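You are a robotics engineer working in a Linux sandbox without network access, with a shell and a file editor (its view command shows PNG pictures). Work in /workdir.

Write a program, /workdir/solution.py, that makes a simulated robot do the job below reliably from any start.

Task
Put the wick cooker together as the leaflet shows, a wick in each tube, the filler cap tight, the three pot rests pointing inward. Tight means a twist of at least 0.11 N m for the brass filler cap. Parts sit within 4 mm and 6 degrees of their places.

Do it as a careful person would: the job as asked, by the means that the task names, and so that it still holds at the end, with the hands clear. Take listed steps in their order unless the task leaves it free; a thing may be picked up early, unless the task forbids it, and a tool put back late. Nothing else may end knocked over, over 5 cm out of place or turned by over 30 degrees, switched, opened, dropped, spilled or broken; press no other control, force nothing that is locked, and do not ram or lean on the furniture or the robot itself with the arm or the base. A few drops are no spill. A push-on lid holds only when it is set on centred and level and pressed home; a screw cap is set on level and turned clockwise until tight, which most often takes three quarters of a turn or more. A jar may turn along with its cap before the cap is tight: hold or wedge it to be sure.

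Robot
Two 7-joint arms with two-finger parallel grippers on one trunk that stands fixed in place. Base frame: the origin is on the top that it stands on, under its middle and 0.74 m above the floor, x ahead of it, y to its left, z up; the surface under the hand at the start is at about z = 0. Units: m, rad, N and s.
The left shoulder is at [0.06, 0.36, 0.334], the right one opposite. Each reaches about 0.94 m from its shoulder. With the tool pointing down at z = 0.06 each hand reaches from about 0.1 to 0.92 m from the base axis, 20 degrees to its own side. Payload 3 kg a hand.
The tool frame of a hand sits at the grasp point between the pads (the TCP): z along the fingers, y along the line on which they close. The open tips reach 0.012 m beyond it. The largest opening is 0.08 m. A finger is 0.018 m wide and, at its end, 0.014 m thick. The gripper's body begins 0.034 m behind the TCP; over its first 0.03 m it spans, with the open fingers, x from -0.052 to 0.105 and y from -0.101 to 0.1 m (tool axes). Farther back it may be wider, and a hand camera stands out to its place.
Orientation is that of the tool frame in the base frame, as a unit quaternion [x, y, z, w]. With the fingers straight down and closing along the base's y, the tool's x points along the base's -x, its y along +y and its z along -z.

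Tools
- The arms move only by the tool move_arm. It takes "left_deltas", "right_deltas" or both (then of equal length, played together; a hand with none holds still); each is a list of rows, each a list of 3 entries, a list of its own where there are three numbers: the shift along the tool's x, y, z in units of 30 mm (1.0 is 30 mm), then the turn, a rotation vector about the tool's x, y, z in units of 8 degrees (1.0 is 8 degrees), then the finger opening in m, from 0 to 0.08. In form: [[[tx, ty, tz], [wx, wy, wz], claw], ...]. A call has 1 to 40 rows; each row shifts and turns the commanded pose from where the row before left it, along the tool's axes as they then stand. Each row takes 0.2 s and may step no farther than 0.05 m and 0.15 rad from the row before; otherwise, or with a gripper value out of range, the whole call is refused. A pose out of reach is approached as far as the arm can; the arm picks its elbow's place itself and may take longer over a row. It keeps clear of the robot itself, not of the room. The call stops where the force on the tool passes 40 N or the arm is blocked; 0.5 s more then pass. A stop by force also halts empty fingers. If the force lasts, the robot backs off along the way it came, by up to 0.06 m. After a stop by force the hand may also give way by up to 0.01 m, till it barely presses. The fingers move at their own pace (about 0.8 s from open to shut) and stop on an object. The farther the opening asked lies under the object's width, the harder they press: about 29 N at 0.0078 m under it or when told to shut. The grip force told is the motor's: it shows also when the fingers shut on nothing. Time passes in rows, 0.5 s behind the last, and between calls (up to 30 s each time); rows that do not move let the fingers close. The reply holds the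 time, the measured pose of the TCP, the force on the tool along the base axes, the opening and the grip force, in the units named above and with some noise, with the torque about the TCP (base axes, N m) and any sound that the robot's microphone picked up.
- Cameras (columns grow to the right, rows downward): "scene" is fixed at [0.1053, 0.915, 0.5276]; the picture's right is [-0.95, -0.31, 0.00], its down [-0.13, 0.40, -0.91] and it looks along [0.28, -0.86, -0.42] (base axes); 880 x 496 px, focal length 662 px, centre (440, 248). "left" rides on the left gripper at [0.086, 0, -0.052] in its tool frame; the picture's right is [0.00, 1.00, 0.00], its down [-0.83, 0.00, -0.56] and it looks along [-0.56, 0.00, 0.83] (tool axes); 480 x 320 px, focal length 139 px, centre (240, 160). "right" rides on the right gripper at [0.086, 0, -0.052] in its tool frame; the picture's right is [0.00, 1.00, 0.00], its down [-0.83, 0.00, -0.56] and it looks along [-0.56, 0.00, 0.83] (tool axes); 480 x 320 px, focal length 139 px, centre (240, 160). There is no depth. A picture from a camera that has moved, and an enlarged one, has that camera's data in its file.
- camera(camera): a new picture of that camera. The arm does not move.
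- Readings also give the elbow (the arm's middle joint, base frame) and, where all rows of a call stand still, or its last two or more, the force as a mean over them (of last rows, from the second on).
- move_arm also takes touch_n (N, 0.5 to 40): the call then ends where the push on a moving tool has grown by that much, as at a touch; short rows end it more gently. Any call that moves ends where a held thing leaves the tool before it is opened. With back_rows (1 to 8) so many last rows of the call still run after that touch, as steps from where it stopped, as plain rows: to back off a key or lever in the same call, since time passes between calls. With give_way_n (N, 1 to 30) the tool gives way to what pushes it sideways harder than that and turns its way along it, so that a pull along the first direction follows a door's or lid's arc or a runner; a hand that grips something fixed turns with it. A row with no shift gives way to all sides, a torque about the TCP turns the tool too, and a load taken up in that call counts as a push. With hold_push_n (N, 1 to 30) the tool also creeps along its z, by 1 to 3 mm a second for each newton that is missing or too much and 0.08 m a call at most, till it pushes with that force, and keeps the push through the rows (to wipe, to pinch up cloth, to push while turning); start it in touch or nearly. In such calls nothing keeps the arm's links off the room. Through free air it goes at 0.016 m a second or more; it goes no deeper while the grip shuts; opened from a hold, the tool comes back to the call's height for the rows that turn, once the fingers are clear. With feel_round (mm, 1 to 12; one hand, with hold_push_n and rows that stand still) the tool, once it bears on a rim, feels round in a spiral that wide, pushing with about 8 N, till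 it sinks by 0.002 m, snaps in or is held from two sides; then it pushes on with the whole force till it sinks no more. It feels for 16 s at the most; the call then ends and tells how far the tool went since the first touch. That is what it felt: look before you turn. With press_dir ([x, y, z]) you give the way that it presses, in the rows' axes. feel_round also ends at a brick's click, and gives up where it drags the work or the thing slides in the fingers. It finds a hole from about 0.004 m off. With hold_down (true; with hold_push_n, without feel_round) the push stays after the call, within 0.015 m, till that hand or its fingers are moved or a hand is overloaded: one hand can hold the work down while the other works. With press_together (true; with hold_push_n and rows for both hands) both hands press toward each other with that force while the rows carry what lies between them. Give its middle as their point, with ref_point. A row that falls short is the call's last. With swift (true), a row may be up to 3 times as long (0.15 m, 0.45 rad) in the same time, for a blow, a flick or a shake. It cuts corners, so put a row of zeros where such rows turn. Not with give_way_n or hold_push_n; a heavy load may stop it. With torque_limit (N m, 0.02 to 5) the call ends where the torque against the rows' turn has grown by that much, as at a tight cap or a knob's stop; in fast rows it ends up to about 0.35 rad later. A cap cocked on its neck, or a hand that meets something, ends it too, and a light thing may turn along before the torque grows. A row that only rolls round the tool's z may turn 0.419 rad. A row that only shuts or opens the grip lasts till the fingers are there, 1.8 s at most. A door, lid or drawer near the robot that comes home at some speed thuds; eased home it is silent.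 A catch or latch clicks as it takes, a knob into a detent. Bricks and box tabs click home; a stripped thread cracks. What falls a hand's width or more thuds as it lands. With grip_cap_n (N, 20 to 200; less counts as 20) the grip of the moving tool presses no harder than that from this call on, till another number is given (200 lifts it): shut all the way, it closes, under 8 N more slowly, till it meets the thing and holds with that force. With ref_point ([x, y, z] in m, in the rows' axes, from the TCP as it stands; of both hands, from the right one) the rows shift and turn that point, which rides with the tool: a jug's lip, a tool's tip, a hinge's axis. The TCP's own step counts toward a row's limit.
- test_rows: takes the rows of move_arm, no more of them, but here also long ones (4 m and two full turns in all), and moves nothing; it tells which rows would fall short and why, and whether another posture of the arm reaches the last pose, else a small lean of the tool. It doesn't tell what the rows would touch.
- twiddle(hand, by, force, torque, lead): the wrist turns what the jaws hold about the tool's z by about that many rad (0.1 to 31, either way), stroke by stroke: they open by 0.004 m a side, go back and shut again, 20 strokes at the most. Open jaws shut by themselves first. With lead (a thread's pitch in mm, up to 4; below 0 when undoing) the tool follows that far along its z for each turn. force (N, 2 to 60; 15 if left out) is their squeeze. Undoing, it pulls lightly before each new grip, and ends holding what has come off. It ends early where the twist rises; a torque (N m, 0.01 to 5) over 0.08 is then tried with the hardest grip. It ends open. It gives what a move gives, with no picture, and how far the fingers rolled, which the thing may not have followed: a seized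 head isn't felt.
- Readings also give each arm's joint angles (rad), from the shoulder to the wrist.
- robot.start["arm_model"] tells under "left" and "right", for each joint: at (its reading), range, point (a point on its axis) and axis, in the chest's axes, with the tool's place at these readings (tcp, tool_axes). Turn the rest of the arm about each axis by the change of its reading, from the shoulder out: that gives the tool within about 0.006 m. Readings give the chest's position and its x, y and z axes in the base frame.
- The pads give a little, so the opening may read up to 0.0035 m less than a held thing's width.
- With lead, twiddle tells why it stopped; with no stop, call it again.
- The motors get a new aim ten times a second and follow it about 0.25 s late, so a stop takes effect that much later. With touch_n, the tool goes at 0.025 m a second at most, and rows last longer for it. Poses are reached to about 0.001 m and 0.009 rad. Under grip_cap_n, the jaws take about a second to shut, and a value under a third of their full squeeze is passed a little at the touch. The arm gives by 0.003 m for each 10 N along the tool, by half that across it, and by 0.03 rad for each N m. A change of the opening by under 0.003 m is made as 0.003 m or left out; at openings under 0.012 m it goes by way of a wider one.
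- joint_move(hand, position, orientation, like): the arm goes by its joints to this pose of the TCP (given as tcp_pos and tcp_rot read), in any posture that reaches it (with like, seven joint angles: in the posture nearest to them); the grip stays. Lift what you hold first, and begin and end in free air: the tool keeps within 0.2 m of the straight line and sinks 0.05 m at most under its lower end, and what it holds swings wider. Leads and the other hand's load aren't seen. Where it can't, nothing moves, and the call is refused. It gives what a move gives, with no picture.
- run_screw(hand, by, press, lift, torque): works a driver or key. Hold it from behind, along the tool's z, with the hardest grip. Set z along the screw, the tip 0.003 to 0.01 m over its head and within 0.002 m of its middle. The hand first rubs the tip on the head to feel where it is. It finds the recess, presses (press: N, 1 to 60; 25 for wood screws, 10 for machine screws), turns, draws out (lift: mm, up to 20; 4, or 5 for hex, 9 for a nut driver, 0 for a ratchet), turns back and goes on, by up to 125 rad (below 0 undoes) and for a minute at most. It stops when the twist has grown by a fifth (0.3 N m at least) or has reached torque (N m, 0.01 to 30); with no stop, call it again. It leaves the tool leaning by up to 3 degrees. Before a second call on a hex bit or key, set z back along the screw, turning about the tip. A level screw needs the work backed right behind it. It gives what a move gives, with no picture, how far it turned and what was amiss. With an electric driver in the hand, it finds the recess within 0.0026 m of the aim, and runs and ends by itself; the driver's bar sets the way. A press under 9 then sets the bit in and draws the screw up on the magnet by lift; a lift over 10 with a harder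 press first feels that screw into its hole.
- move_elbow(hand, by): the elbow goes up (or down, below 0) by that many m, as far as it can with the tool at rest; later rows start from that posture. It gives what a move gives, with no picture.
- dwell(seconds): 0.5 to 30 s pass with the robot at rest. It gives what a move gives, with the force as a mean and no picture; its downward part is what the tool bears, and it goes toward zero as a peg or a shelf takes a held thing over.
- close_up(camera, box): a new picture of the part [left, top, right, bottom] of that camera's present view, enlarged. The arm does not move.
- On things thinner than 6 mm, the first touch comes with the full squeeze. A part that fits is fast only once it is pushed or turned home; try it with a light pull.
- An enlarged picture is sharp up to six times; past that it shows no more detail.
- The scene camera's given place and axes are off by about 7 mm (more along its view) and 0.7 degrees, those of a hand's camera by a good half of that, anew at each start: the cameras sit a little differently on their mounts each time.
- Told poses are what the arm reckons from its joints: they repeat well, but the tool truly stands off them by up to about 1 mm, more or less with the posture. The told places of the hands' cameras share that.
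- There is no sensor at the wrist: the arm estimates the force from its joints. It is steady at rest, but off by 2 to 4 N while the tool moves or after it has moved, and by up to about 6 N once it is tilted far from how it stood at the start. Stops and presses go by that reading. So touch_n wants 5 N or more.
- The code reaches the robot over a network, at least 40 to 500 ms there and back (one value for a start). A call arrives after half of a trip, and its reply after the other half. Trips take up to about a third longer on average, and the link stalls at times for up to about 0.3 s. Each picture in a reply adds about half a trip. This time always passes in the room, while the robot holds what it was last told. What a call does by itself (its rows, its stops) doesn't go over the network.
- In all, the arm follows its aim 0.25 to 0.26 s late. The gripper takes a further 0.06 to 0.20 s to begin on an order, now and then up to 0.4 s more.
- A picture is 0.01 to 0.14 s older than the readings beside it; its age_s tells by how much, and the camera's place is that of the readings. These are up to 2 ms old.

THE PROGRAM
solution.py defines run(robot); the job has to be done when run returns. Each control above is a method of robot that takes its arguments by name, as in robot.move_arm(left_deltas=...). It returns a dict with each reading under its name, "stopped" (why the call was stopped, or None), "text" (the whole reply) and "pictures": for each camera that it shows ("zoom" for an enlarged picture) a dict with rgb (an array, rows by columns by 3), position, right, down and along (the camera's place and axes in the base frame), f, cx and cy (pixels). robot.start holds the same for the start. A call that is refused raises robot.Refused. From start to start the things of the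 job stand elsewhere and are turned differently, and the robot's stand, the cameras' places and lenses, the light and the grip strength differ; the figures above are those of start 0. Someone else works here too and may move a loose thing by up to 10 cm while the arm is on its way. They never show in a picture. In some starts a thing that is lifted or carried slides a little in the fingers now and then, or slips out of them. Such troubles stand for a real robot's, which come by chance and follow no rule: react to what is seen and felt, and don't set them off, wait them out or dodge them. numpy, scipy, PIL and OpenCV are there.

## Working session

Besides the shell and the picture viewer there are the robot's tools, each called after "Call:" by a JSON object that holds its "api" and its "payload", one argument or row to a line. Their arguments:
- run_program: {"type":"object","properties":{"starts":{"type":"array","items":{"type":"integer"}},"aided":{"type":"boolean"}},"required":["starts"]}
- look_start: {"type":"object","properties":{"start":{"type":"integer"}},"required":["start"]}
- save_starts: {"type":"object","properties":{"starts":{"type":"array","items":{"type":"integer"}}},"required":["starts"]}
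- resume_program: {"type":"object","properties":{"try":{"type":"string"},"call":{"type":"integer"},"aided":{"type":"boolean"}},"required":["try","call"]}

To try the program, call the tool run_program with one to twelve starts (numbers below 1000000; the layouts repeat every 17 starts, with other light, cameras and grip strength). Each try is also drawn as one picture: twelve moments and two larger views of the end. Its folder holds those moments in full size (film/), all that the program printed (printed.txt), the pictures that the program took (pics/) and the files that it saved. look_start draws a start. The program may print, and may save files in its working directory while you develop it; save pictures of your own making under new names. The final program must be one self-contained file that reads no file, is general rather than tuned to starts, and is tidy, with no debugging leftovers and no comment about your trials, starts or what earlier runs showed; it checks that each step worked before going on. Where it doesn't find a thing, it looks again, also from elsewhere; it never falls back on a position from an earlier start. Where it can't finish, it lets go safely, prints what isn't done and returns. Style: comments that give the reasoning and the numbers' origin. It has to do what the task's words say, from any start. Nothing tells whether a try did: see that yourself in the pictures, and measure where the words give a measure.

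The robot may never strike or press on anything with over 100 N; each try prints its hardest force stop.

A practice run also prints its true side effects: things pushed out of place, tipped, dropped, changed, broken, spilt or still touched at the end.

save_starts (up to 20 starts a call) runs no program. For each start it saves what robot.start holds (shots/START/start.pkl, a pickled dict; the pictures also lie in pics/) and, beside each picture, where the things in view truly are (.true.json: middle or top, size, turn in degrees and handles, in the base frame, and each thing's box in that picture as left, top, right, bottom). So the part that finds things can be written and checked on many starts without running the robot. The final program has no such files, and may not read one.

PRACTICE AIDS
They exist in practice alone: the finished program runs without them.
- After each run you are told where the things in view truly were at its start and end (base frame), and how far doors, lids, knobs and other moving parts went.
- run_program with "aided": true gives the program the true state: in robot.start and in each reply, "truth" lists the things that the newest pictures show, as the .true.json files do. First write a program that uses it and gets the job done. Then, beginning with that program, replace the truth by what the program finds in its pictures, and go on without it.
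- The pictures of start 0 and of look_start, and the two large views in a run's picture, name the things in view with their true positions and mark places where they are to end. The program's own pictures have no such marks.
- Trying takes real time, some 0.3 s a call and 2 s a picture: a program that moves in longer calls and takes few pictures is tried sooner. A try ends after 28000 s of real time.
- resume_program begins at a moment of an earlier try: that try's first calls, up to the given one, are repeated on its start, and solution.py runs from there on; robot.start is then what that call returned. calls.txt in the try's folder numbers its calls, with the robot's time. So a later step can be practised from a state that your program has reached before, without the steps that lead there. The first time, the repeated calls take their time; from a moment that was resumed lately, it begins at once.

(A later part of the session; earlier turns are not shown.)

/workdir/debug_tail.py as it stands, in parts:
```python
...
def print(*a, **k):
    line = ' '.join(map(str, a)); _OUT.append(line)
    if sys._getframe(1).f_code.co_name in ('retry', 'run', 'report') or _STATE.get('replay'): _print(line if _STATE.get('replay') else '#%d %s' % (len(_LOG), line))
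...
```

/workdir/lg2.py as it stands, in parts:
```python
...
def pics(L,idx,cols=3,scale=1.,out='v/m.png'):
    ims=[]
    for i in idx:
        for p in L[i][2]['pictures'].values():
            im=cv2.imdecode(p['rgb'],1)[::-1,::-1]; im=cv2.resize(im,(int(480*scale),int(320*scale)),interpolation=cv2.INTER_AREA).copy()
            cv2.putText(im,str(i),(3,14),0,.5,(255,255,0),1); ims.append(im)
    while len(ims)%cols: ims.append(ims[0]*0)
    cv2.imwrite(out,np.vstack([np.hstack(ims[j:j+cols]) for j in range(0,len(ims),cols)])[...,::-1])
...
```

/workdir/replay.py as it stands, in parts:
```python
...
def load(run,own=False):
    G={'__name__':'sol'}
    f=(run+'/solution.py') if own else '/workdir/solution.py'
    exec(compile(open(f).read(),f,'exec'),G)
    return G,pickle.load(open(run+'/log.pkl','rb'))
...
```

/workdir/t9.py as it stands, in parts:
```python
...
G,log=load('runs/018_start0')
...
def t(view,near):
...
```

```bash
cd /workdir && cat > t21.py <<'EOF'
import pickle,sys,glob,numpy as np
run=glob.glob('runs/'+sys.argv[1].replace(':','_start'))[0]
L=pickle.load(open(run+'/log.pkl','rb'))
for i in map(int,sys.argv[2:]):
    n,k,r=L[i]
    print(i,n,{a:b for a,b in k.items() if 'deltas' not in a}); print('   ',r if isinstance(r,str) else r['text'][:int(1500)])
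EOF
python t21.py 031:4 275 293 | cut -c1-1200; python t21.py 031:1 587 589 | cut -c1-1200; tail -12 runs/031_start2/debug.txt | cut -c1-200; python t21.py 031:2 863 864 865 | cut -c1-1200
```

```text
275 move_arm {'touch_n': 10.0}
    time_s: 572.6
left_tcp_pos: [0.4001, 0.6993, 0.4198]
left_tcp_rot: [-0.002, 1.0, 0.0, 0.0]
left_contact_force: [-1.0, -0.9, -1.2]
left_ft_torque: [0.25, -0.13, -0.11]
left_grip_width: 0.0666
left_gripper_force: 0.0
left_joint angles: [-0.754, -0.251, -0.028, 2.121, -0.009, 1.274, -0.775]
left_elbow: [0.0591, 0.362, 0.6609]
right_tcp_pos: [0.2193, 0.288, 0.3649]
right_tcp_rot: [0.855, -0.484, -0.137, -0.126]
right_contact_force: [-1.6, 0.3, 1.3]
right_ft_torque: [-0.13, -0.13, -0.03]
right_grip_width: 0.0205
right_gripper_force: 0.0
right_joint angles: [0.99, 0.194, 0.321, 1.845, 0.199, 0.806, -0.93]
right_elbow: [0.1142, -0.2302, 0.629]
right hand out of reach, approached as far as the arm can: row 9 (row 9: the arm would meet the other arm; short by 0.005 m and 0.0 rad)
right joints allow a turn about the tool's z of: [0.0, -1.92]
chest position: [0.0002, -0.0002, 0.334]
chest axes: [[1.0, 0.0, 0.0], [0.0, 1.0, 0.0], [0.0, 0.0, 1.0]]
293 move_arm {}
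    time_s: 617.1
left_tcp_pos: [0.4006, 0.6988, 0.4196]
left_tcp_rot: [-0.002, 1.0, 0.0, 0.0]
left_contact_force: [0.2, 1.4, 0.1]
left_ft_torque: [-0.02, 0.02, 0.05]
left_grip_width: 0.0666
left_gripper_force: 0.1
left_joint angles: [-0.752, -0.253, -0.028, 2.121, -0.009, 1.272, -0.773]
left_elbow: [0.0591, 0.362, 0.6609]
right_tcp_pos: [0.1467, 0.23, 0.2062]
right_tcp_rot: [0.913, -0.37, -0.141, -0.095]
right_contact_force: [-0.1, 0.5, -1.6]
right_ft_torque: [-0.08, 0.14, -0.05]
right_grip_width: 0.0029
right_gripper_force: 43.9
right_joint angles: [0.726, 0.283, 0.675, 2.215, 0.15, 0.466, -1.136]
right_elbow: [0.1379, -0.2219, 0.6189]
right hand out of reach, approached as far as the arm can: row 6 (row 6: the arm would meet the other arm; short by 0.017 m and 0.0 rad)
right joints allow a turn about the tool's z of: [0.873, -0.175]
chest position: [0.0002, -0.0002, 0.334]
chest axes: [[1.0, 0.0, 0.0], [0.0, 1.0, 0.0], [0.0, 0.0, 1.0]]
587 joint_move {'hand': 'left', 'position': [0.5332941222709787, 0.167444721680486, 0.22230815943899995], 'like': [0.3549416807340494, 0.5118829497898524, 0.0027963812391141605, 1.6307725162792357, 0.0677972452177608, 1.781442439919607, 0.0825559566664209], 'orientation': [0.12059047744873962, 0.9159756150367535, 0.04995021125231482, -0.3794095225512604]}
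    time_s: 1188.2
left_tcp_pos: [0.5324, 0.1665, 0.2221]
left_tcp_rot: [0.121, 0.916, 0.051, -0.379]
left_contact_force: [3.2, -3.0, 0.3]
left_ft_torque: [0.12, 0.06, -0.19]
left_grip_width: 0.0259
left_gripper_force: 0.1
left_joint angles: [0.367, 0.508, -0.009, 1.637, 0.072, 1.777, 0.08]
left_elbow: [0.2709, 0.2801, 0.57]
right_tcp_pos: [0.4506, -0.4161, 0.5992]
right_tcp_rot: [0.0, 1.0, 0.002, -0.002]
right_contact_force: [0.8, -1.0, 1.3]
right_ft_torque: [-0.01, 0.12, 0.13]
right_grip_width: 0.016
right_gripper_force: 0.0
right_joint angles: [-0.141, -0.426, -0.002, 1.813, 0.002, 1.758, -0.143]
right_elbow: [0.0051, -0.352, 0.656]
chest position: [-0.0001, 0.0001, 0.3341]
chest axes: [[1.0, 0.0, 0.0], [0.0, 1.0, 0.0], [0.0, 0.0, 1.0]]
hardest press of base, trunk or arm so far: 41 N
stops so far: 1
589 joint_move {'hand': 'left', 'position': [0.5577963521471965, 0.4607161472509369, 0.324742830009508], 'like': [-0.20870141859352564, 0.12872527961943636, -0.0044997343037201185, 1.8779162785402925, 0.03599180226338533, 1.5251094187313108, -0.3523765626928601], 'orientation': [0.06369652895151247, 0.9788090842153004, -0.07063459040597052, -0.1813457567612617]}
    time_s: 1190.5
left_tcp_pos: [0.5434, 0.2002, 0.2355]
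left_tcp_rot: [0.121, 0.923, 0.028, -0.364]
left_contact_force: [0.9, -3.2, -0.3]
left_ft_torque: [0.17, -0.07, -0.26]
left_grip_width: 0.0259
left_gripper_force: 0.1
left_joint angles: [0.295, 0.463, -0.002, 1.665, 0.061, 1.758, 0.019]
left_elbow: [0.2662, 0.2982, 0.5799]
right_tcp_pos: [0.4502, -0.4156, 0.5988]
right_tcp_rot: [0.0, 1.0, 0.002, -0.002]
right_contact_force: [0.9, -0.8, 1.6]
right_ft_torque: [0.09, 0.15, 0.1]
right_grip_width: 0.016
right_gripper_force: 0.0
right_joint angles: [-0.141, -0.426, -0.002, 1.817, 0.002, 1.754, -0.143]
right_elbow: [0.0051, -0.352, 0.656]
the left wrist leant on something, up to 61 N
chest position: [-0.0003, 0.0002, 0.3341]
chest axes: [[1.0, 0.0003, 0.0005], [-0.0003, 1.0, -0.0001], [-0.0005, 0.0001, 1.0]]
hardest press of base, trunk or arm so far: 42 N
stops so far: 2, the hardest at 50 N
stopped (left hand): the force on the tool passed its limit at 50 N (the readings are from after the stop); the commanded pose is now the measured one
   STOP 836 joint_move stopped (left hand): the arm was blocked; the commanded pose is now the measured one
  scan [ 0.3633 -0.4532 -0.    ]
  scan [ 0.3651 -0.0332 -0.    ]
   REFUSED joint_move it found no way there; nothing moved
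   STOP 861 joint_move stopped (right hand): the arm was blocked (hand on something outside); the commanded pose is now the measured one
   STOP 862 joint_move stopped (right hand): the arm was blocked (hand on something outside); the commanded pose is now the measured one
    fit #864 locate rest n3 sup 0.54 d [4.9 -0.1 0.3] [-0.5 -0.2 -1.1] tilt 0.6 err [63.5 17.7 32.3] true tilt 79
    fit #864 locate rest n3 sup 0.48 d [0.6 -1.8 0.3] [ 0.8  0.7 -4.6] tilt 1.0 err [55.1 12.7 32.3] true tilt 79
  scan [ 0.1642 -0.2323 -0.    ]
   STOP 865 joint_move stopped (right hand): the force on the tool passed its limit at 40 N (the readings are from after the stop); the commanded pose is now the measured one
Not done: the right arm stopped (stopped (right hand): the force on the tool passed its limit at 40 N (the readings are from after the stop); the commanded pose is now the measured one).
calls 867 t 1426 cpu 121
863 joint_move {'hand': 'right', 'position': [0.5375374823438792, -0.0792182448728632, 0.2232972110264762], 'like': [0.3524714570399031, 0.5241588872839771, 0.01981920886728049, 1.6302132724993106, 0.42462458050228324, 1.655362567624659, 0.5222588639456403], 'orientation': [0.12059047744873962, 0.9159756150367535, 0.04995021125231482, -0.3794095225512604]}
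    time_s: 1421.0
left_tcp_pos: [0.4005, 0.6999, 0.42]
left_tcp_rot: [0.0, 1.0, -0.001, 0.0]
left_contact_force: [1.4, -1.1, -0.8]
left_ft_torque: [-0.09, 0.19, -0.03]
left_grip_width: 0.026
left_gripper_force: 0.1
left_joint angles: [-0.747, -0.25, -0.035, 2.117, -0.009, 1.274, -0.777]
left_elbow: [0.0589, 0.3631, 0.661]
right_tcp_pos: [0.5374, -0.0795, 0.2228]
right_tcp_rot: [0.121, 0.916, 0.049, -0.38]
right_contact_force: [2.5, -3.3, 2.0]
right_ft_torque: [0.29, -0.26, -0.03]
right_grip_width: 0.0159
right_gripper_force: 0.2
right_joint angles: [0.375, 0.527, -0.007, 1.628, 0.433, 1.662, 0.517]
right_elbow: [0.274, -0.2761, 0.5659]
the right wrist leant on something, up to 10 N
chest position: [-0.0001, 0.0001, 0.334]
chest axes: [[1.0, -0.0001, 0.0], [0.0001, 1.0, 0.0], [0.0, 0.0, 1.0]]
hardest press of base, trunk or arm so far: 291 N
stops so far: 10
864 close_up {'camera': 'right', 'box': [119, 40, 355, 197]}
    2.03 times; it has an f, cx and cy of its own
865 joint_move {'hand': 'right', 'position': [0.45, -0.4632245669551547, 0.6], 'like': [-0.25897067582256833, -0.4014047111909685, -8.774815552382601e-06, 1.7922770852481513, 0.0001767846657208714, 1.7507296311536467, -0.25895697257190076], 'orientation': [0.0, 1.0, 0.0, 0.0]}
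    time_s: 1423.8
left_tcp_pos: [0.4007, 0.6996, 0.4197]
left_tcp_rot: [-0.001, 1.0, 0.0, 0.0]
left_contact_force: [1.2, -1.0, -1.2]
left_ft_torque: [-0.11, 0.25, -0.05]
left_grip_width: 0.026
left_gripper_force: 0.0
left_joint angles: [-0.745, -0.25, -0.035, 2.119, -0.009, 1.274, -0.775]
left_elbow: [0.0589, 0.3631, 0.661]
right_tcp_pos: [0.5482, -0.1026, 0.2483]
right_tcp_rot: [0.109, 0.926, 0.061, -0.357]
right_contact_force: [1.6, -3.6, 2.1]
right_ft_torque: [0.36, -0.33, -0.13]
right_grip_width: 0.0159
right_gripper_force: 0.1
right_joint angles: [0.349, 0.468, -0.021, 1.642, 0.412, 1.667, 0.466]
right_elbow: [0.264, -0.288, 0.5789]
the right wrist leant on something, up to 78 N
chest position: [-0.0001, 0.0001, 0.334]
chest axes: [[1.0, 0.0, 0.0], [0.0, 1.0, 0.0], [0.0, 0.0, 1.0]]
hardest press of base, trunk or arm so far: 291 N
stops so far: 11, the hardest at 40 N
stopped (right hand): the force on the tool passed its limit at 40 N (the readings are from after the stop); the commanded pose is now the measured one
```

```bash
cd /workdir
cat > t22.py <<'EOF'
import pickle,sys,glob,re,numpy as np
from scipy.spatial.transform import Rotation as Ro
np.set_printoptions(suppress=True,precision=3,linewidth=200)
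for f in sorted(glob.glob('runs/*/log.pkl')):
    if int(f[5:8])<int(sys.argv[1]): continue
    L=pickle.load(open(f,'rb'))
    for i,e in enumerate(L):
        if not isinstance(e,tuple) or len(e)!=3 or not isinstance(e[2],dict): continue
        n,k,r=e; t=r.get('text','')
        m=[l for l in t.split('\n') if 'leant' in l or 'would meet' in l or 'blocked' in l]
        if m:
            s=k.get('hand') or ('left' if 'left_deltas' in k else 'right')
            if s+'_tcp_pos' not in r: continue
            R=Ro.from_quat(r[s+'_tcp_rot']).as_matrix(); p=np.array(r[s+'_tcp_pos'])
            print(f[5:-8],i,n[:5],s[0],p,R[:,2],'back',p-.27*R[:,2],' | '.join(x[-75:] for x in m)[:150], re.findall(r'arm so far: (\d+)',t))
EOF
python t22.py 19; python - <<'EOF'
import pickle,numpy as np
np.set_printoptions(suppress=True,precision=4,linewidth=200)
s=pickle.load(open('/workdir/shots/0/start.pkl','rb'))
for side in('left','right'):
  for k,v in s['arm_model'][side].items(): print(side,k,np.array(v))
EOF
```

```text
020_start1 104 move_ r [ 0.405 -0.367  0.045] [ 0.015  0.734 -0.679] back [ 0.401 -0.566  0.229] the right wrist leant on something, up to 17 N | ight hand): the arm was blocked; the commanded pose is now the measured one []
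020_start1 105 move_ r [ 0.405 -0.368  0.048] [ 0.017  0.734 -0.678] back [ 0.4   -0.566  0.231] the right wrist leant on something, up to 12 N | ight hand): the arm was blocked; the commanded pose is now the measured one []
020_start1 106 move_ r [ 0.405 -0.368  0.221] [ 0.015  0.734 -0.679] back [ 0.401 -0.566  0.404] the right wrist leant on something, up to 8 N []
020_start1 107 joint r [ 0.447 -0.222  0.215] [-0.333  0.363 -0.87 ] back [ 0.536 -0.32   0.45 ] the right wrist leant on something, up to 7 N []
031_start1 558 joint l [0.533 0.009 0.223] [-0.709  0.009 -0.705] back [0.724 0.007 0.413] the left wrist leant on something, up to 42 N | ked (hand on something outside); the commanded pose is now the measured one ['41']
031_start1 559 joint l [0.531 0.061 0.223] [-0.684 -0.183 -0.706] back [0.716 0.11  0.413] the left wrist leant on something, up to 5 N ['41']
031_start1 589 joint l [0.543 0.2   0.235] [-0.665  0.14  -0.733] back [0.723 0.162 0.434] the left wrist leant on something, up to 61 N ['42']
031_start1 590 joint l [0.543 0.202 0.236] [-0.664  0.139 -0.735] back [0.723 0.165 0.435] the left wrist leant on something, up to 41 N | left hand): the arm was blocked; the commanded pose is now the measured one ['42']
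031_start1 591 joint l [0.531 0.206 0.238] [-0.66   0.133 -0.74 ] back [0.71  0.17  0.438] the left wrist leant on something, up to 41 N | left hand): the arm was blocked; the commanded pose is now the measured one ['42']
031_start2 710 joint l [0.539 0.121 0.224] [-0.684  0.181 -0.706] back [0.723 0.072 0.415] the left wrist leant on something, up to 5 N []
031_start2 715 joint l [0.53  0.382 0.238] [-0.68   0.008 -0.734] back [0.714 0.38  0.436] the left wrist leant on something, up to 43 N | ked (hand on something outside); the commanded pose is now the measured one ['43']
031_start2 741 joint r [ 0.534 -0.025  0.223] [-0.707 -0.03  -0.706] back [ 0.725 -0.016  0.413] the right wrist leant on something, up to 18 N | ight hand): the arm was blocked; the commanded pose is now the measured one ['43']
031_start2 742 joint r [ 0.521 -0.025  0.224] [-0.709 -0.024 -0.705] back [ 0.713 -0.018  0.414] the right wrist leant on something, up to 40 N | ight hand): the arm was blocked; the commanded pose is now the measured one ['43']
031_start2 743 joint r [0.538 0.012 0.224] [-0.686 -0.182 -0.704] back [0.723 0.062 0.414] the right wrist leant on something, up to 64 N | ight hand): the arm was blocked; the commanded pose is now the measured one ['43']
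031_start2 744 joint r [0.538 0.013 0.224] [-0.684 -0.181 -0.706] back [0.723 0.062 0.415] the right wrist leant on something, up to 24 N | ight hand): the arm was blocked; the commanded pose is now the measured one ['43']
031_start2 745 joint r [ 0.527 -0.141  0.381] [-0.38  -0.032 -0.925] back [ 0.629 -0.132  0.63 ] the right wrist leant on something, up to 5 N ['43']
031_start2 834 joint l [0.54  0.381 0.242] [-0.686  0.009 -0.727] back [0.726 0.378 0.439] the left wrist leant on something, up to 300 N | ked (hand on something outside); the commanded pose is now the measured one ['291']
031_start2 835 joint l [0.54  0.378 0.239] [-0.687  0.032 -0.726] back [0.725 0.369 0.435] the left wrist leant on something, up to 73 N | ked (hand on something outside); the commanded pose is now the measured one ['291']
031_start2 836 joint l [0.526 0.387 0.236] [-0.695 -0.024 -0.719] back [0.714 0.394 0.43 ] the left wrist leant on something, up to 66 N | left hand): the arm was blocked; the commanded pose is now the measured one ['291']
031_start2 861 joint r [ 0.534 -0.024  0.222] [-0.709 -0.03  -0.705] back [ 0.725 -0.016  0.412] the right wrist leant on something, up to 18 N | ked (hand on something outside); the commanded pose is now the measured one ['291']
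031_start2 862 joint r [ 0.533 -0.024  0.223] [-0.709 -0.029 -0.705] back [ 0.725 -0.016  0.413] the right wrist leant on something, up to 36 N | ked (hand on something outside); the commanded pose is now the measured one ['291']
031_start2 863 joint r [ 0.537 -0.08   0.223] [-0.684  0.182 -0.707] back [ 0.722 -0.129  0.414] the right wrist leant on something, up to 10 N ['291']
031_start2 865 joint r [ 0.548 -0.103  0.248] [-0.648  0.191 -0.738] back [ 0.723 -0.154  0.448] the right wrist leant on something, up to 78 N ['291']
031_start2 866 joint r [ 0.45  -0.463  0.599] [ 0.002 -0.002 -1.   ] back [ 0.449 -0.463  0.869] the right wrist leant on something, up to 10 N ['291']
031_start4 275 move_ r [0.219 0.288 0.365] [-0.112  0.348 -0.931] back [0.25  0.194 0.616] w 9 (row 9: the arm would meet the other arm; short by 0.005 m and 0.0 rad) []
031_start4 293 move_ r [0.147 0.23  0.206] [-0.187  0.278 -0.942] back [0.197 0.155 0.461] w 6 (row 6: the arm would meet the other arm; short by 0.017 m and 0.0 rad) []
031_start4 295 move_ r [0.147 0.23  0.206] [-0.187  0.278 -0.942] back [0.197 0.155 0.461] w 1 (row 1: the arm would meet the other arm; short by 0.007 m and 0.0 rad) []
031_start4 297 move_ r [0.147 0.23  0.206] [-0.187  0.278 -0.942] back [0.197 0.155 0.461] w 1 (row 1: the arm would meet the other arm; short by 0.007 m and 0.0 rad) []
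031_start4 299 move_ r [0.147 0.23  0.206] [-0.187  0.278 -0.942] back [0.197 0.155 0.461] w 1 (row 1: the arm would meet the other arm; short by 0.007 m and 0.0 rad) []
031_start4 301 move_ r [0.147 0.23  0.206] [-0.187  0.278 -0.942] back [0.197 0.155 0.461] w 1 (row 1: the arm would meet the other arm; short by 0.007 m and 0.0 rad) []
031_start4 302 move_ r [0.147 0.23  0.206] [-0.187  0.278 -0.942] back [0.197 0.155 0.461] w 1 (row 1: the arm would meet the other arm; short by 0.006 m and 0.0 rad) []
left at [ 0.2368  0.1487  0.082   1.7699 -0.0127  1.2231  0.3229]
left range [[-2.8623  2.8623]
 [-1.7279  1.7279]
 [-2.8623  2.8623]
 [ 0.1047  3.0369]
 [-2.8623  2.8623]
 [-0.576   3.1241]
 [-3.6477  2.0769]]
left point [[0.06   0.36   0.    ]
 [0.06   0.36   0.    ]
 [0.1055 0.349  0.3125]
 [0.183  0.3234 0.3004]
 [0.5524 0.2011 0.2472]
 [0.5524 0.2011 0.2472]
 [0.6359 0.1732 0.1402]]
left axis [[ 0.      0.     -1.    ]
 [ 0.2346  0.9721  0.    ]
 [-0.1441  0.0348 -0.989 ]
 [ 0.3126  0.9498 -0.0122]
 [-0.8918  0.2979  0.3404]
 [ 0.3167  0.9485 -0.0002]
 [-0.0001  0.0003  1.    ]]
left slides [False False False False False False False]
left tcp [0.6359 0.1732 0.0402]
left tool_axes [[-1.     -0.0006 -0.0001]
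 [-0.0006  1.     -0.0003]
 [ 0.0001 -0.0003 -1.    ]]
right at [0.0822 0.0018 0.0096 2.0382 0.     1.1022 0.0915]
right range [[-2.8623  2.8623]
 [-1.7279  1.7279]
 [-2.8623  2.8623]
 [ 0.1047  3.0369]
 [-2.8623  2.8623]
 [-0.576   3.1241]
 [-3.6477  2.0769]]
right point [[ 0.06   -0.36    0.    ]
 [ 0.06   -0.36    0.    ]
 [ 0.0605 -0.36    0.316 ]
 [ 0.1427 -0.3524  0.3159]
 [ 0.5209 -0.3176  0.2159]
 [ 0.5209 -0.3176  0.2159]
 [ 0.6085 -0.3096  0.1089]]
right axis [[ 0.      0.      1.    ]
 [-0.0821  0.9966  0.    ]
 [ 0.0017  0.0001  1.    ]
 [-0.0916  0.9958  0.    ]
 [ 0.8883  0.0817 -0.452 ]
 [-0.0916  0.9958  0.    ]
 [-0.0003  0.     -1.    ]]
right slides [False False False False False False False]
right tcp [ 0.6085 -0.3096  0.0089]
right tool_axes [[-1.     -0.0002  0.0003]
 [-0.0002  1.      0.    ]
 [-0.0003  0.     -1.    ]]
```

```bash
cd /workdir && ls runs/031_start1/ runs/031_start1/film; python - <<'EOF'
import cv2,numpy as np,glob
fs=sorted(glob.glob('/workdir/runs/031_start1/film/*'))
ims=[cv2.imread(f) for f in fs]
print([i.shape for i in ims])
sel=[ims[i] for i in (2,4,6,7,8,9)]
sel=[cv2.resize(i,(640,360)) for i in sel]
cv2.imwrite('/workdir/v/m.png',np.vstack([np.hstack(sel[j:j+2]) for j in (0,2,4)]))
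EOF
```

```text
runs/031_start1/:
calls.txt
debug.txt
film
film.png
log.pkl
pics
printed.txt
solution.py

runs/031_start1/film:
00_0s.png
01_42s.png
02_77s.png
03_128s.png
04_178s.png
05_257s.png
06_425s.png
07_592s.png
08_771s.png
09_905s.png
10_1061s.png
11_1198s.png
[(400, 640, 3), (400, 640, 3), (400, 640, 3), (400, 640, 3), (400, 640, 3), (400, 640, 3), (400, 640, 3), (400, 640, 3), (400, 640, 3), (400, 640, 3), (400, 640, 3), (400, 640, 3)]
```

View /workdir/v/m.png

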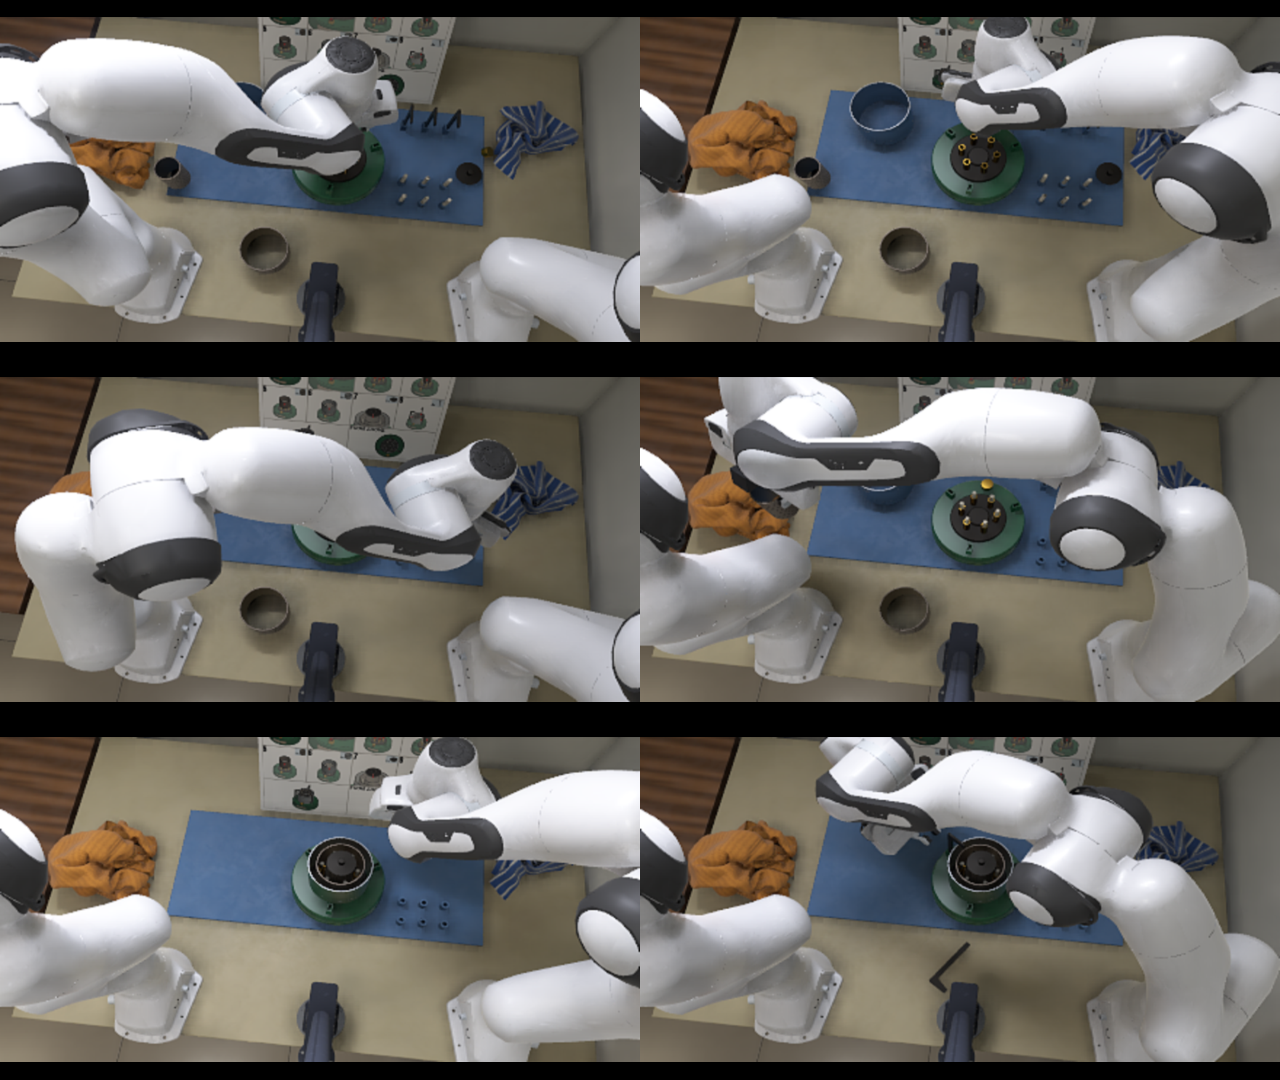

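```bash
cd /workdir && python lg2.py 031:2 170 200 wick | cut -c1-420; python t21.py 031:2 176 | cut -c1-300 | tail -12
```

```text
170 move_ l 1 {} [ 0.301  -0.2513  0.1   ] z [ 0.002 -0.001 -1.   ] F [1.3, -1.4, -0.5] w 0.0236 
171 move_ l 10 {'touch_n': 6.0} [ 0.3012 -0.2505  0.0652] z [ 0.  0. -1.] F [0.9, -1.4, 1.1] w 0.0236 
172 close_up [('otton wick', [0.362, -0.07, 0.106], 0, -45.0), ('otton wick', [0.252, -0.25, 0.041], 0, -90.0), ('otton wick', [0.252, -0.298, 0.041], 0, -90.0), ('otton wick', [0.329, -0.05, 0.106], 0, -105.0), ('otton wick', [0.302, -0.25, 0.041], 0, -90.0), ('otton wick', [0.302, -0.298, 0.041], 0, -90.0)]
173 move_ l 1 {} [ 0.3012 -0.2505  0.0653] z [ 0.  0. -1.] F [0.9, -1.4, 1.1] w 0.009 
174 move_ l 8 {} [ 0.3014 -0.251   0.1056] z [ 0.  0. -1.] F [1.9, 0.9, -1.2] w 0.009 
175 move_ l 7 {} [ 0.3016 -0.2505  0.19  ] z [ 0.002 -0.001 -1.   ] F [2.0, -1.5, -0.9] w 0.009 
176 joint l 0 {} [ 0.3531 -0.173   0.2016] z [-0.001 -0.001 -1.   ] F [1.0, -0.8, 0.1] w 0.0 stopped (left hand): the held thing left the tool; the comma
177 move_ l 1 {} [ 0.3519 -0.1741  0.2011] z [-0.001 -0.001 -1.   ] F [1.0, -1.4, 0.5] w 0.0 
178 joint l 0 {} [0.6124 0.2799 0.321 ] z [ 0.005  0.007 -1.   ] F [0.9, -1.6, -0.9] w 0.0 
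179 joint l 0 {} [0.4009 0.7    0.4199] z [-0.002 -0.002 -1.   ] F [0.3, -0.3, -2.0] w 0.0 
180 joint r 0 {} [ 0.5059 -0.263   0.2231] z [-0.612  0.351 -0.709] F [2.0, -3.6, 0.8] w 0.0401 
181 close_up [('otton wick', [0.362, -0.07, 0.106], 0, -45.0), ('otton wick', [0.252, -0.25, 0.041], 0, -90.0), ('otton wick', [0.252, -0.298, 0.041], 0, -90.0), ('otton wick', [0.329, -0.05, 0.106], 0, -105.0), ('otton wick', [0.349, -0.18, 0.041], 0, -172.0), ('otton wick', [0.302, -0.298, 0.041], 0, -90.0)]
182 joint r 0 {} [ 0.3915 -0.1961  0.2727] z [-0.374  0.044 -0.926] F [1.6, -2.1, -2.1] w 0.0401 
183 joint r 0 {} [ 0.2828 -0.1738  0.2685] z [ 0.006 -0.    -1.   ] F [0.1, -1.8, -0.3] w 0.0401 
184 close_up [('otton wick', [0.362, -0.07, 0.106], 0, -45.0), ('otton wick', [0.252, -0.25, 0.041], 0, -90.0), ('otton wick', [0.252, -0.298, 0.041], 0, -90.0), ('otton wick', [0.329, -0.05, 0.106], 0, -105.0), ('otton wick', [0.349, -0.18, 0.041], 0, -172.0), ('otton wick', [0.302, -0.298, 0.041], 0, -90.0)]
185 joint r 0 {} [ 0.3457 -0.09    0.2844] z [-0.162 -0.344 -0.925] F [1.2, -3.2, -1.8] w 0.0401 
186 joint r 0 {} [ 0.3981 -0.0017  0.2231] z [-0.184 -0.682 -0.708] F [1.6, -1.7, -3.4] w 0.0401 
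187 close_up [('otton wick', [0.362, -0.07, 0.106], 0, -45.0), ('otton wick', [0.252, -0.25, 0.041], 0, -90.0), ('otton wick', [0.252, -0.298, 0.041], 0, -90.0), ('otton wick', [0.329, -0.05, 0.106], 0, -105.0), ('otton wick', [0.349, -0.18, 0.041], 0, -172.0), ('otton wick', [0.302, -0.298, 0.041], 0, -90.0)]
188 joint r 0 {} [ 0.527  -0.2273  0.4203] z [-0.295 -0.249 -0.923] F [0.3, -2.6, -0.6] w 0.0401 
189 joint r 0 {} [ 0.4495 -0.4622  0.6004] z [ 0.006  0.002 -1.   ] F [0.2, -1.3, -1.0] w 0.0401 
190 joint l 0 {} [0.6245 0.2722 0.2921] z [-0.001  0.005 -1.   ] F [1.7, 1.3, -0.4] w 0.0 
191 joint l 0 {} [ 0.3465 -0.1865  0.1373] z [ 0.  0. -1.] F [1.0, 0.5, 0.5] w 0.0 
192 close_up [('otton wick', [0.362, -0.07, 0.106], 0, -45.0), ('otton wick', [0.252, -0.25, 0.041], 0, -90.0), ('otton wick', [0.252, -0.298, 0.041], 0, -90.0), ('otton wick', [0.329, -0.05, 0.106], 0, -105.0), ('otton wick', [0.349, -0.18, 0.041], 0, -172.0), ('otton wick', [0.302, -0.298, 0.041], 0, -90.0)]
193 move_ l 1 {} [ 0.3463 -0.1865  0.1372] z [ 0.  0. -1.] F [0.9, 0.1, -0.1] w 0.024 
194 joint l 0 {} [ 0.3484 -0.1809  0.1294] z [ 0.003 -0.003 -1.   ] F [0.8, -0.8, 0.1] w 0.024 
195 move_ l 9 {'touch_n': 10.0} [ 0.348  -0.1809  0.0998] z [ 0.003 -0.003 -1.   ] F [2.0, -0.6, 0.2] w 0.024 
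196 close_up [('otton wick', [0.362, -0.07, 0.106], 0, -45.0), ('otton wick', [0.252, -0.25, 0.041], 0, -90.0), ('otton wick', [0.252, -0.298, 0.041], 0, -90.0), ('otton wick', [0.329, -0.05, 0.106], 0, -105.0), ('otton wick', [0.349, -0.18, 0.041], 0, -172.0), ('otton wick', [0.302, -0.298, 0.041], 0, -90.0)]
197 move_ l 1 {} [ 0.3479 -0.1814  0.1001] z [ 0.003 -0.003 -1.   ] F [2.4, -1.0, -0.4] w 0.024 
198 move_ l 10 {'touch_n': 6.0} [ 0.3478 -0.1812  0.065 ] z [ 0.002 -0.001 -1.   ] F [1.8, 0.0, -0.8] w 0.024 
199 close_up [('otton wick', [0.362, -0.07, 0.106], 0, -45.0), ('otton wick', [0.252, -0.25, 0.041], 0, -90.0), ('otton wick', [0.252, -0.298, 0.041], 0, -90.0), ('otton wick', [0.329, -0.05, 0.106], 0, -105.0), ('otton wick', [0.349, -0.18, 0.041], 0, -172.0), ('otton wick', [0.302, -0.298, 0.041], 0, -90.0)]
200 move_ l 1 {} [ 0.3478 -0.1812  0.065 ] z [ 0.003 -0.003 -1.   ] F [1.9, 0.1, -0.8] w 0.0089 
right_tcp_pos: [0.4497, -0.4629, 0.5998]
right_tcp_rot: [-0.001, 1.0, 0.001, -0.001]
right_contact_force: [-0.1, -4.0, -0.4]
right_ft_torque: [0.57, -0.17, -0.02]
right_grip_width: 0.0401
right_gripper_force: 0.0
right_joint angles: [-0.243, -0.401, -0.01, 1.792, -0.003, 1.752, -0.257]
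right_elbow: [0.014, -0.3489, 0.657]
chest position: [-0.0001, 0.0002, 0.334]
chest axes: [[1.0, 0.0001, 0.0], [-0.0001, 1.0, 0.0], [0.0, 0.0, 1.0]]
heard: thud
stopped (left hand): the held thing left the tool; the commanded pose is now the measured one
```

View /workdir/v/m.png

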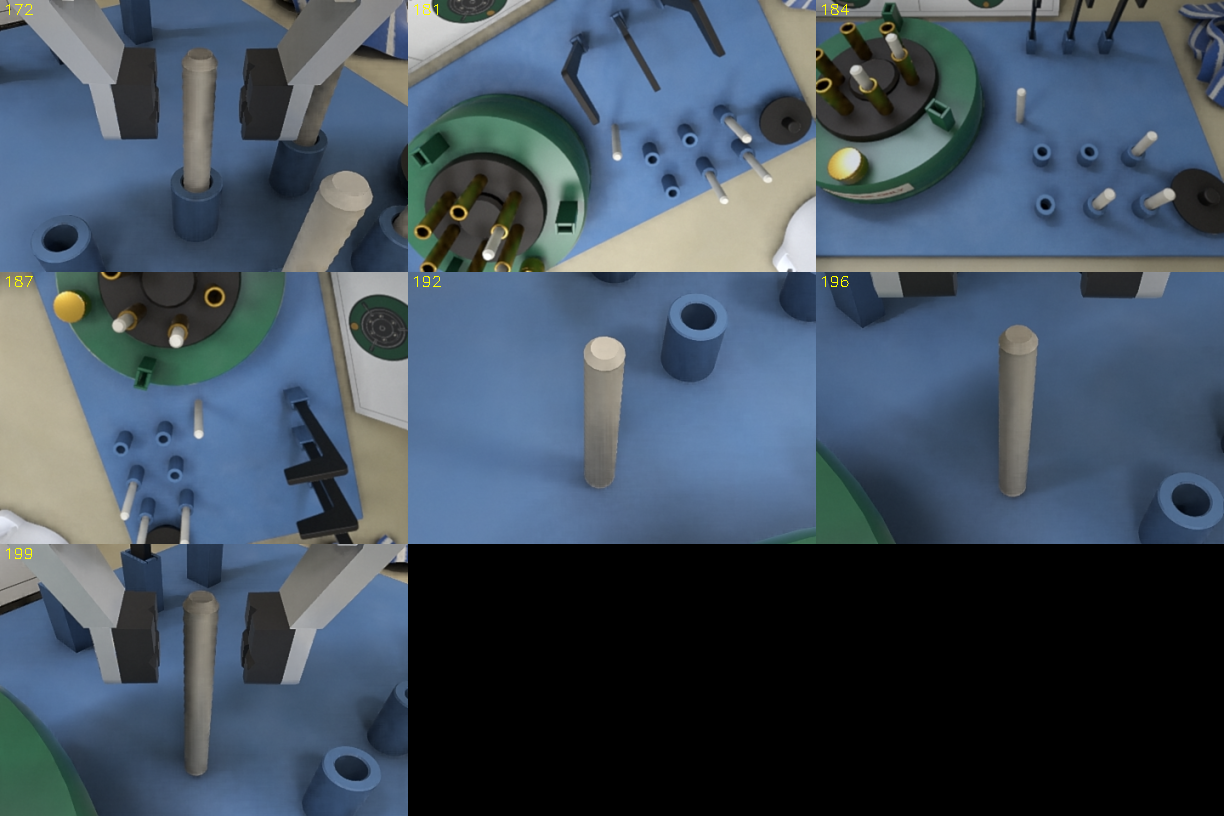

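```bash
cd /workdir && cat ov.py replay.py; python - <<'EOF'
import pickle,lg2
L=pickle.load(open('/workdir/runs/031_start1/log.pkl','rb'))
lg2.pics(L,[376,377,401,402,418,419],2,1.4)
EOF
```

```text
"""python ov.py RUN:START n1 n2 ...  overlays of the fits made at these picture calls"""
from replay import *
import glob
def overlay(G,v,kind,pose,scale=1.3):
    im=np.clip(np.exp(v.logs)-6,0,255).astype(np.uint8)
    im=cv2.resize(im,(int(480*scale),int(320*scale)),interpolation=cv2.INTER_CUBIC).copy(); k=im.shape[1]/v.logs.shape[1]
    return im,k
def draw(G,fit,v):
    im,k=overlay(G,v,None,None); pose=fit.pose()
    P,_=fit.part.shape.edges(pose.inverse()(v.camera().p)); used=fit.outline(v,pose)[1]
    for Q,c in ((P,(255,0,0)),(used,(255,0,255))):
        for u,w in (v.pixels(pose(Q))+.5)*k-.5:
            if 0<=u<im.shape[1] and 0<=w<im.shape[0]: cv2.circle(im,(int(u*16),int(w*16)),16,c,-1,cv2.LINE_AA,4)
    im=im[::-1,::-1].copy(); cv2.putText(im,'%d %s %.2f'%(G['_STATE']['pic'],fit.part.kind,fit.support),(3,14),0,.5,(255,255,0),1)
    return im
if __name__=='__main__':
    run=glob.glob('runs/'+sys.argv[1].replace(':','_start'))[0]; want=[a for a in sys.argv[2:]]
    G,log=load(run,True); ims=[]
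    G['_print']=lambda l: print(l) if any('#%s '%w.split(',')[0] in l for w in want) else None
    def after(r,self,*a,**k):
        for w in want:
            w=w.split(',')
            if int(w[0])==G['_STATE']['pic'] and (len(w)<2 or w[1]==self.part.kind): ims.extend(draw(G,self,v) for v in self.views)
    G['_wrap'](G['Fit'],'search',after)
    play(G,log,max(int(w.split(',')[0]) for w in want))
    ims=ims[:8]
    if len(ims)%2: ims.append(ims[0]*0)
    cv2.imwrite('v/m.png',np.vstack([np.hstack(ims[j:j+2]) for j in range(0,len(ims),2)])[...,::-1])
"""python replay.py runs/NNN_startS [own]  - replays a recorded run offline; stops where the calls differ"""
import sys,pickle,cv2,numpy as np
from geo import tile,show
class Diverged(BaseException): pass
def unpack(r):
    r=dict(r); r['pictures']={k:dict(p,rgb=cv2.imdecode(p['rgb'],1)) for k,p in r['pictures'].items()}; return r
class Replayer:
    replay=1
    class Refused(Exception): pass
    def __init__(s,log,stop=None): s.log=log; s.i=0; s.start=unpack(log[0][2]); s.stop=stop
    def __getattr__(s,name):
        def call(**kw):
            s.i+=1
            if s.stop and s.i>s.stop: raise Diverged('stop')
            if s.i>=len(s.log): raise Diverged('end of log; next call %s'%name)
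            n,k,r=s.log[s.i]
            if n!=name or (name=='joint_move' and np.linalg.norm(np.subtract(k['position'],kw['position']))>.004): raise Diverged('call %d: %s vs recorded %s'%(s.i,name,n))
            if isinstance(r,str): raise s.Refused(r)
            return unpack(r)
        return call
def load(run,own=False):
    G={'__name__':'sol'}
    f=(run+'/solution.py') if own else '/workdir/solution.py'
    exec(compile(open(f).read(),f,'exec'),G)
    return G,pickle.load(open(run+'/log.pkl','rb'))
def play(G,log,stop=None):
    try: G['run'](Replayer(log,stop))
    except Diverged as e: print('DIVERGED',e)
if __name__=='__main__':
    play(*load(sys.argv[1].rstrip('/'),len(sys.argv)>2))
```

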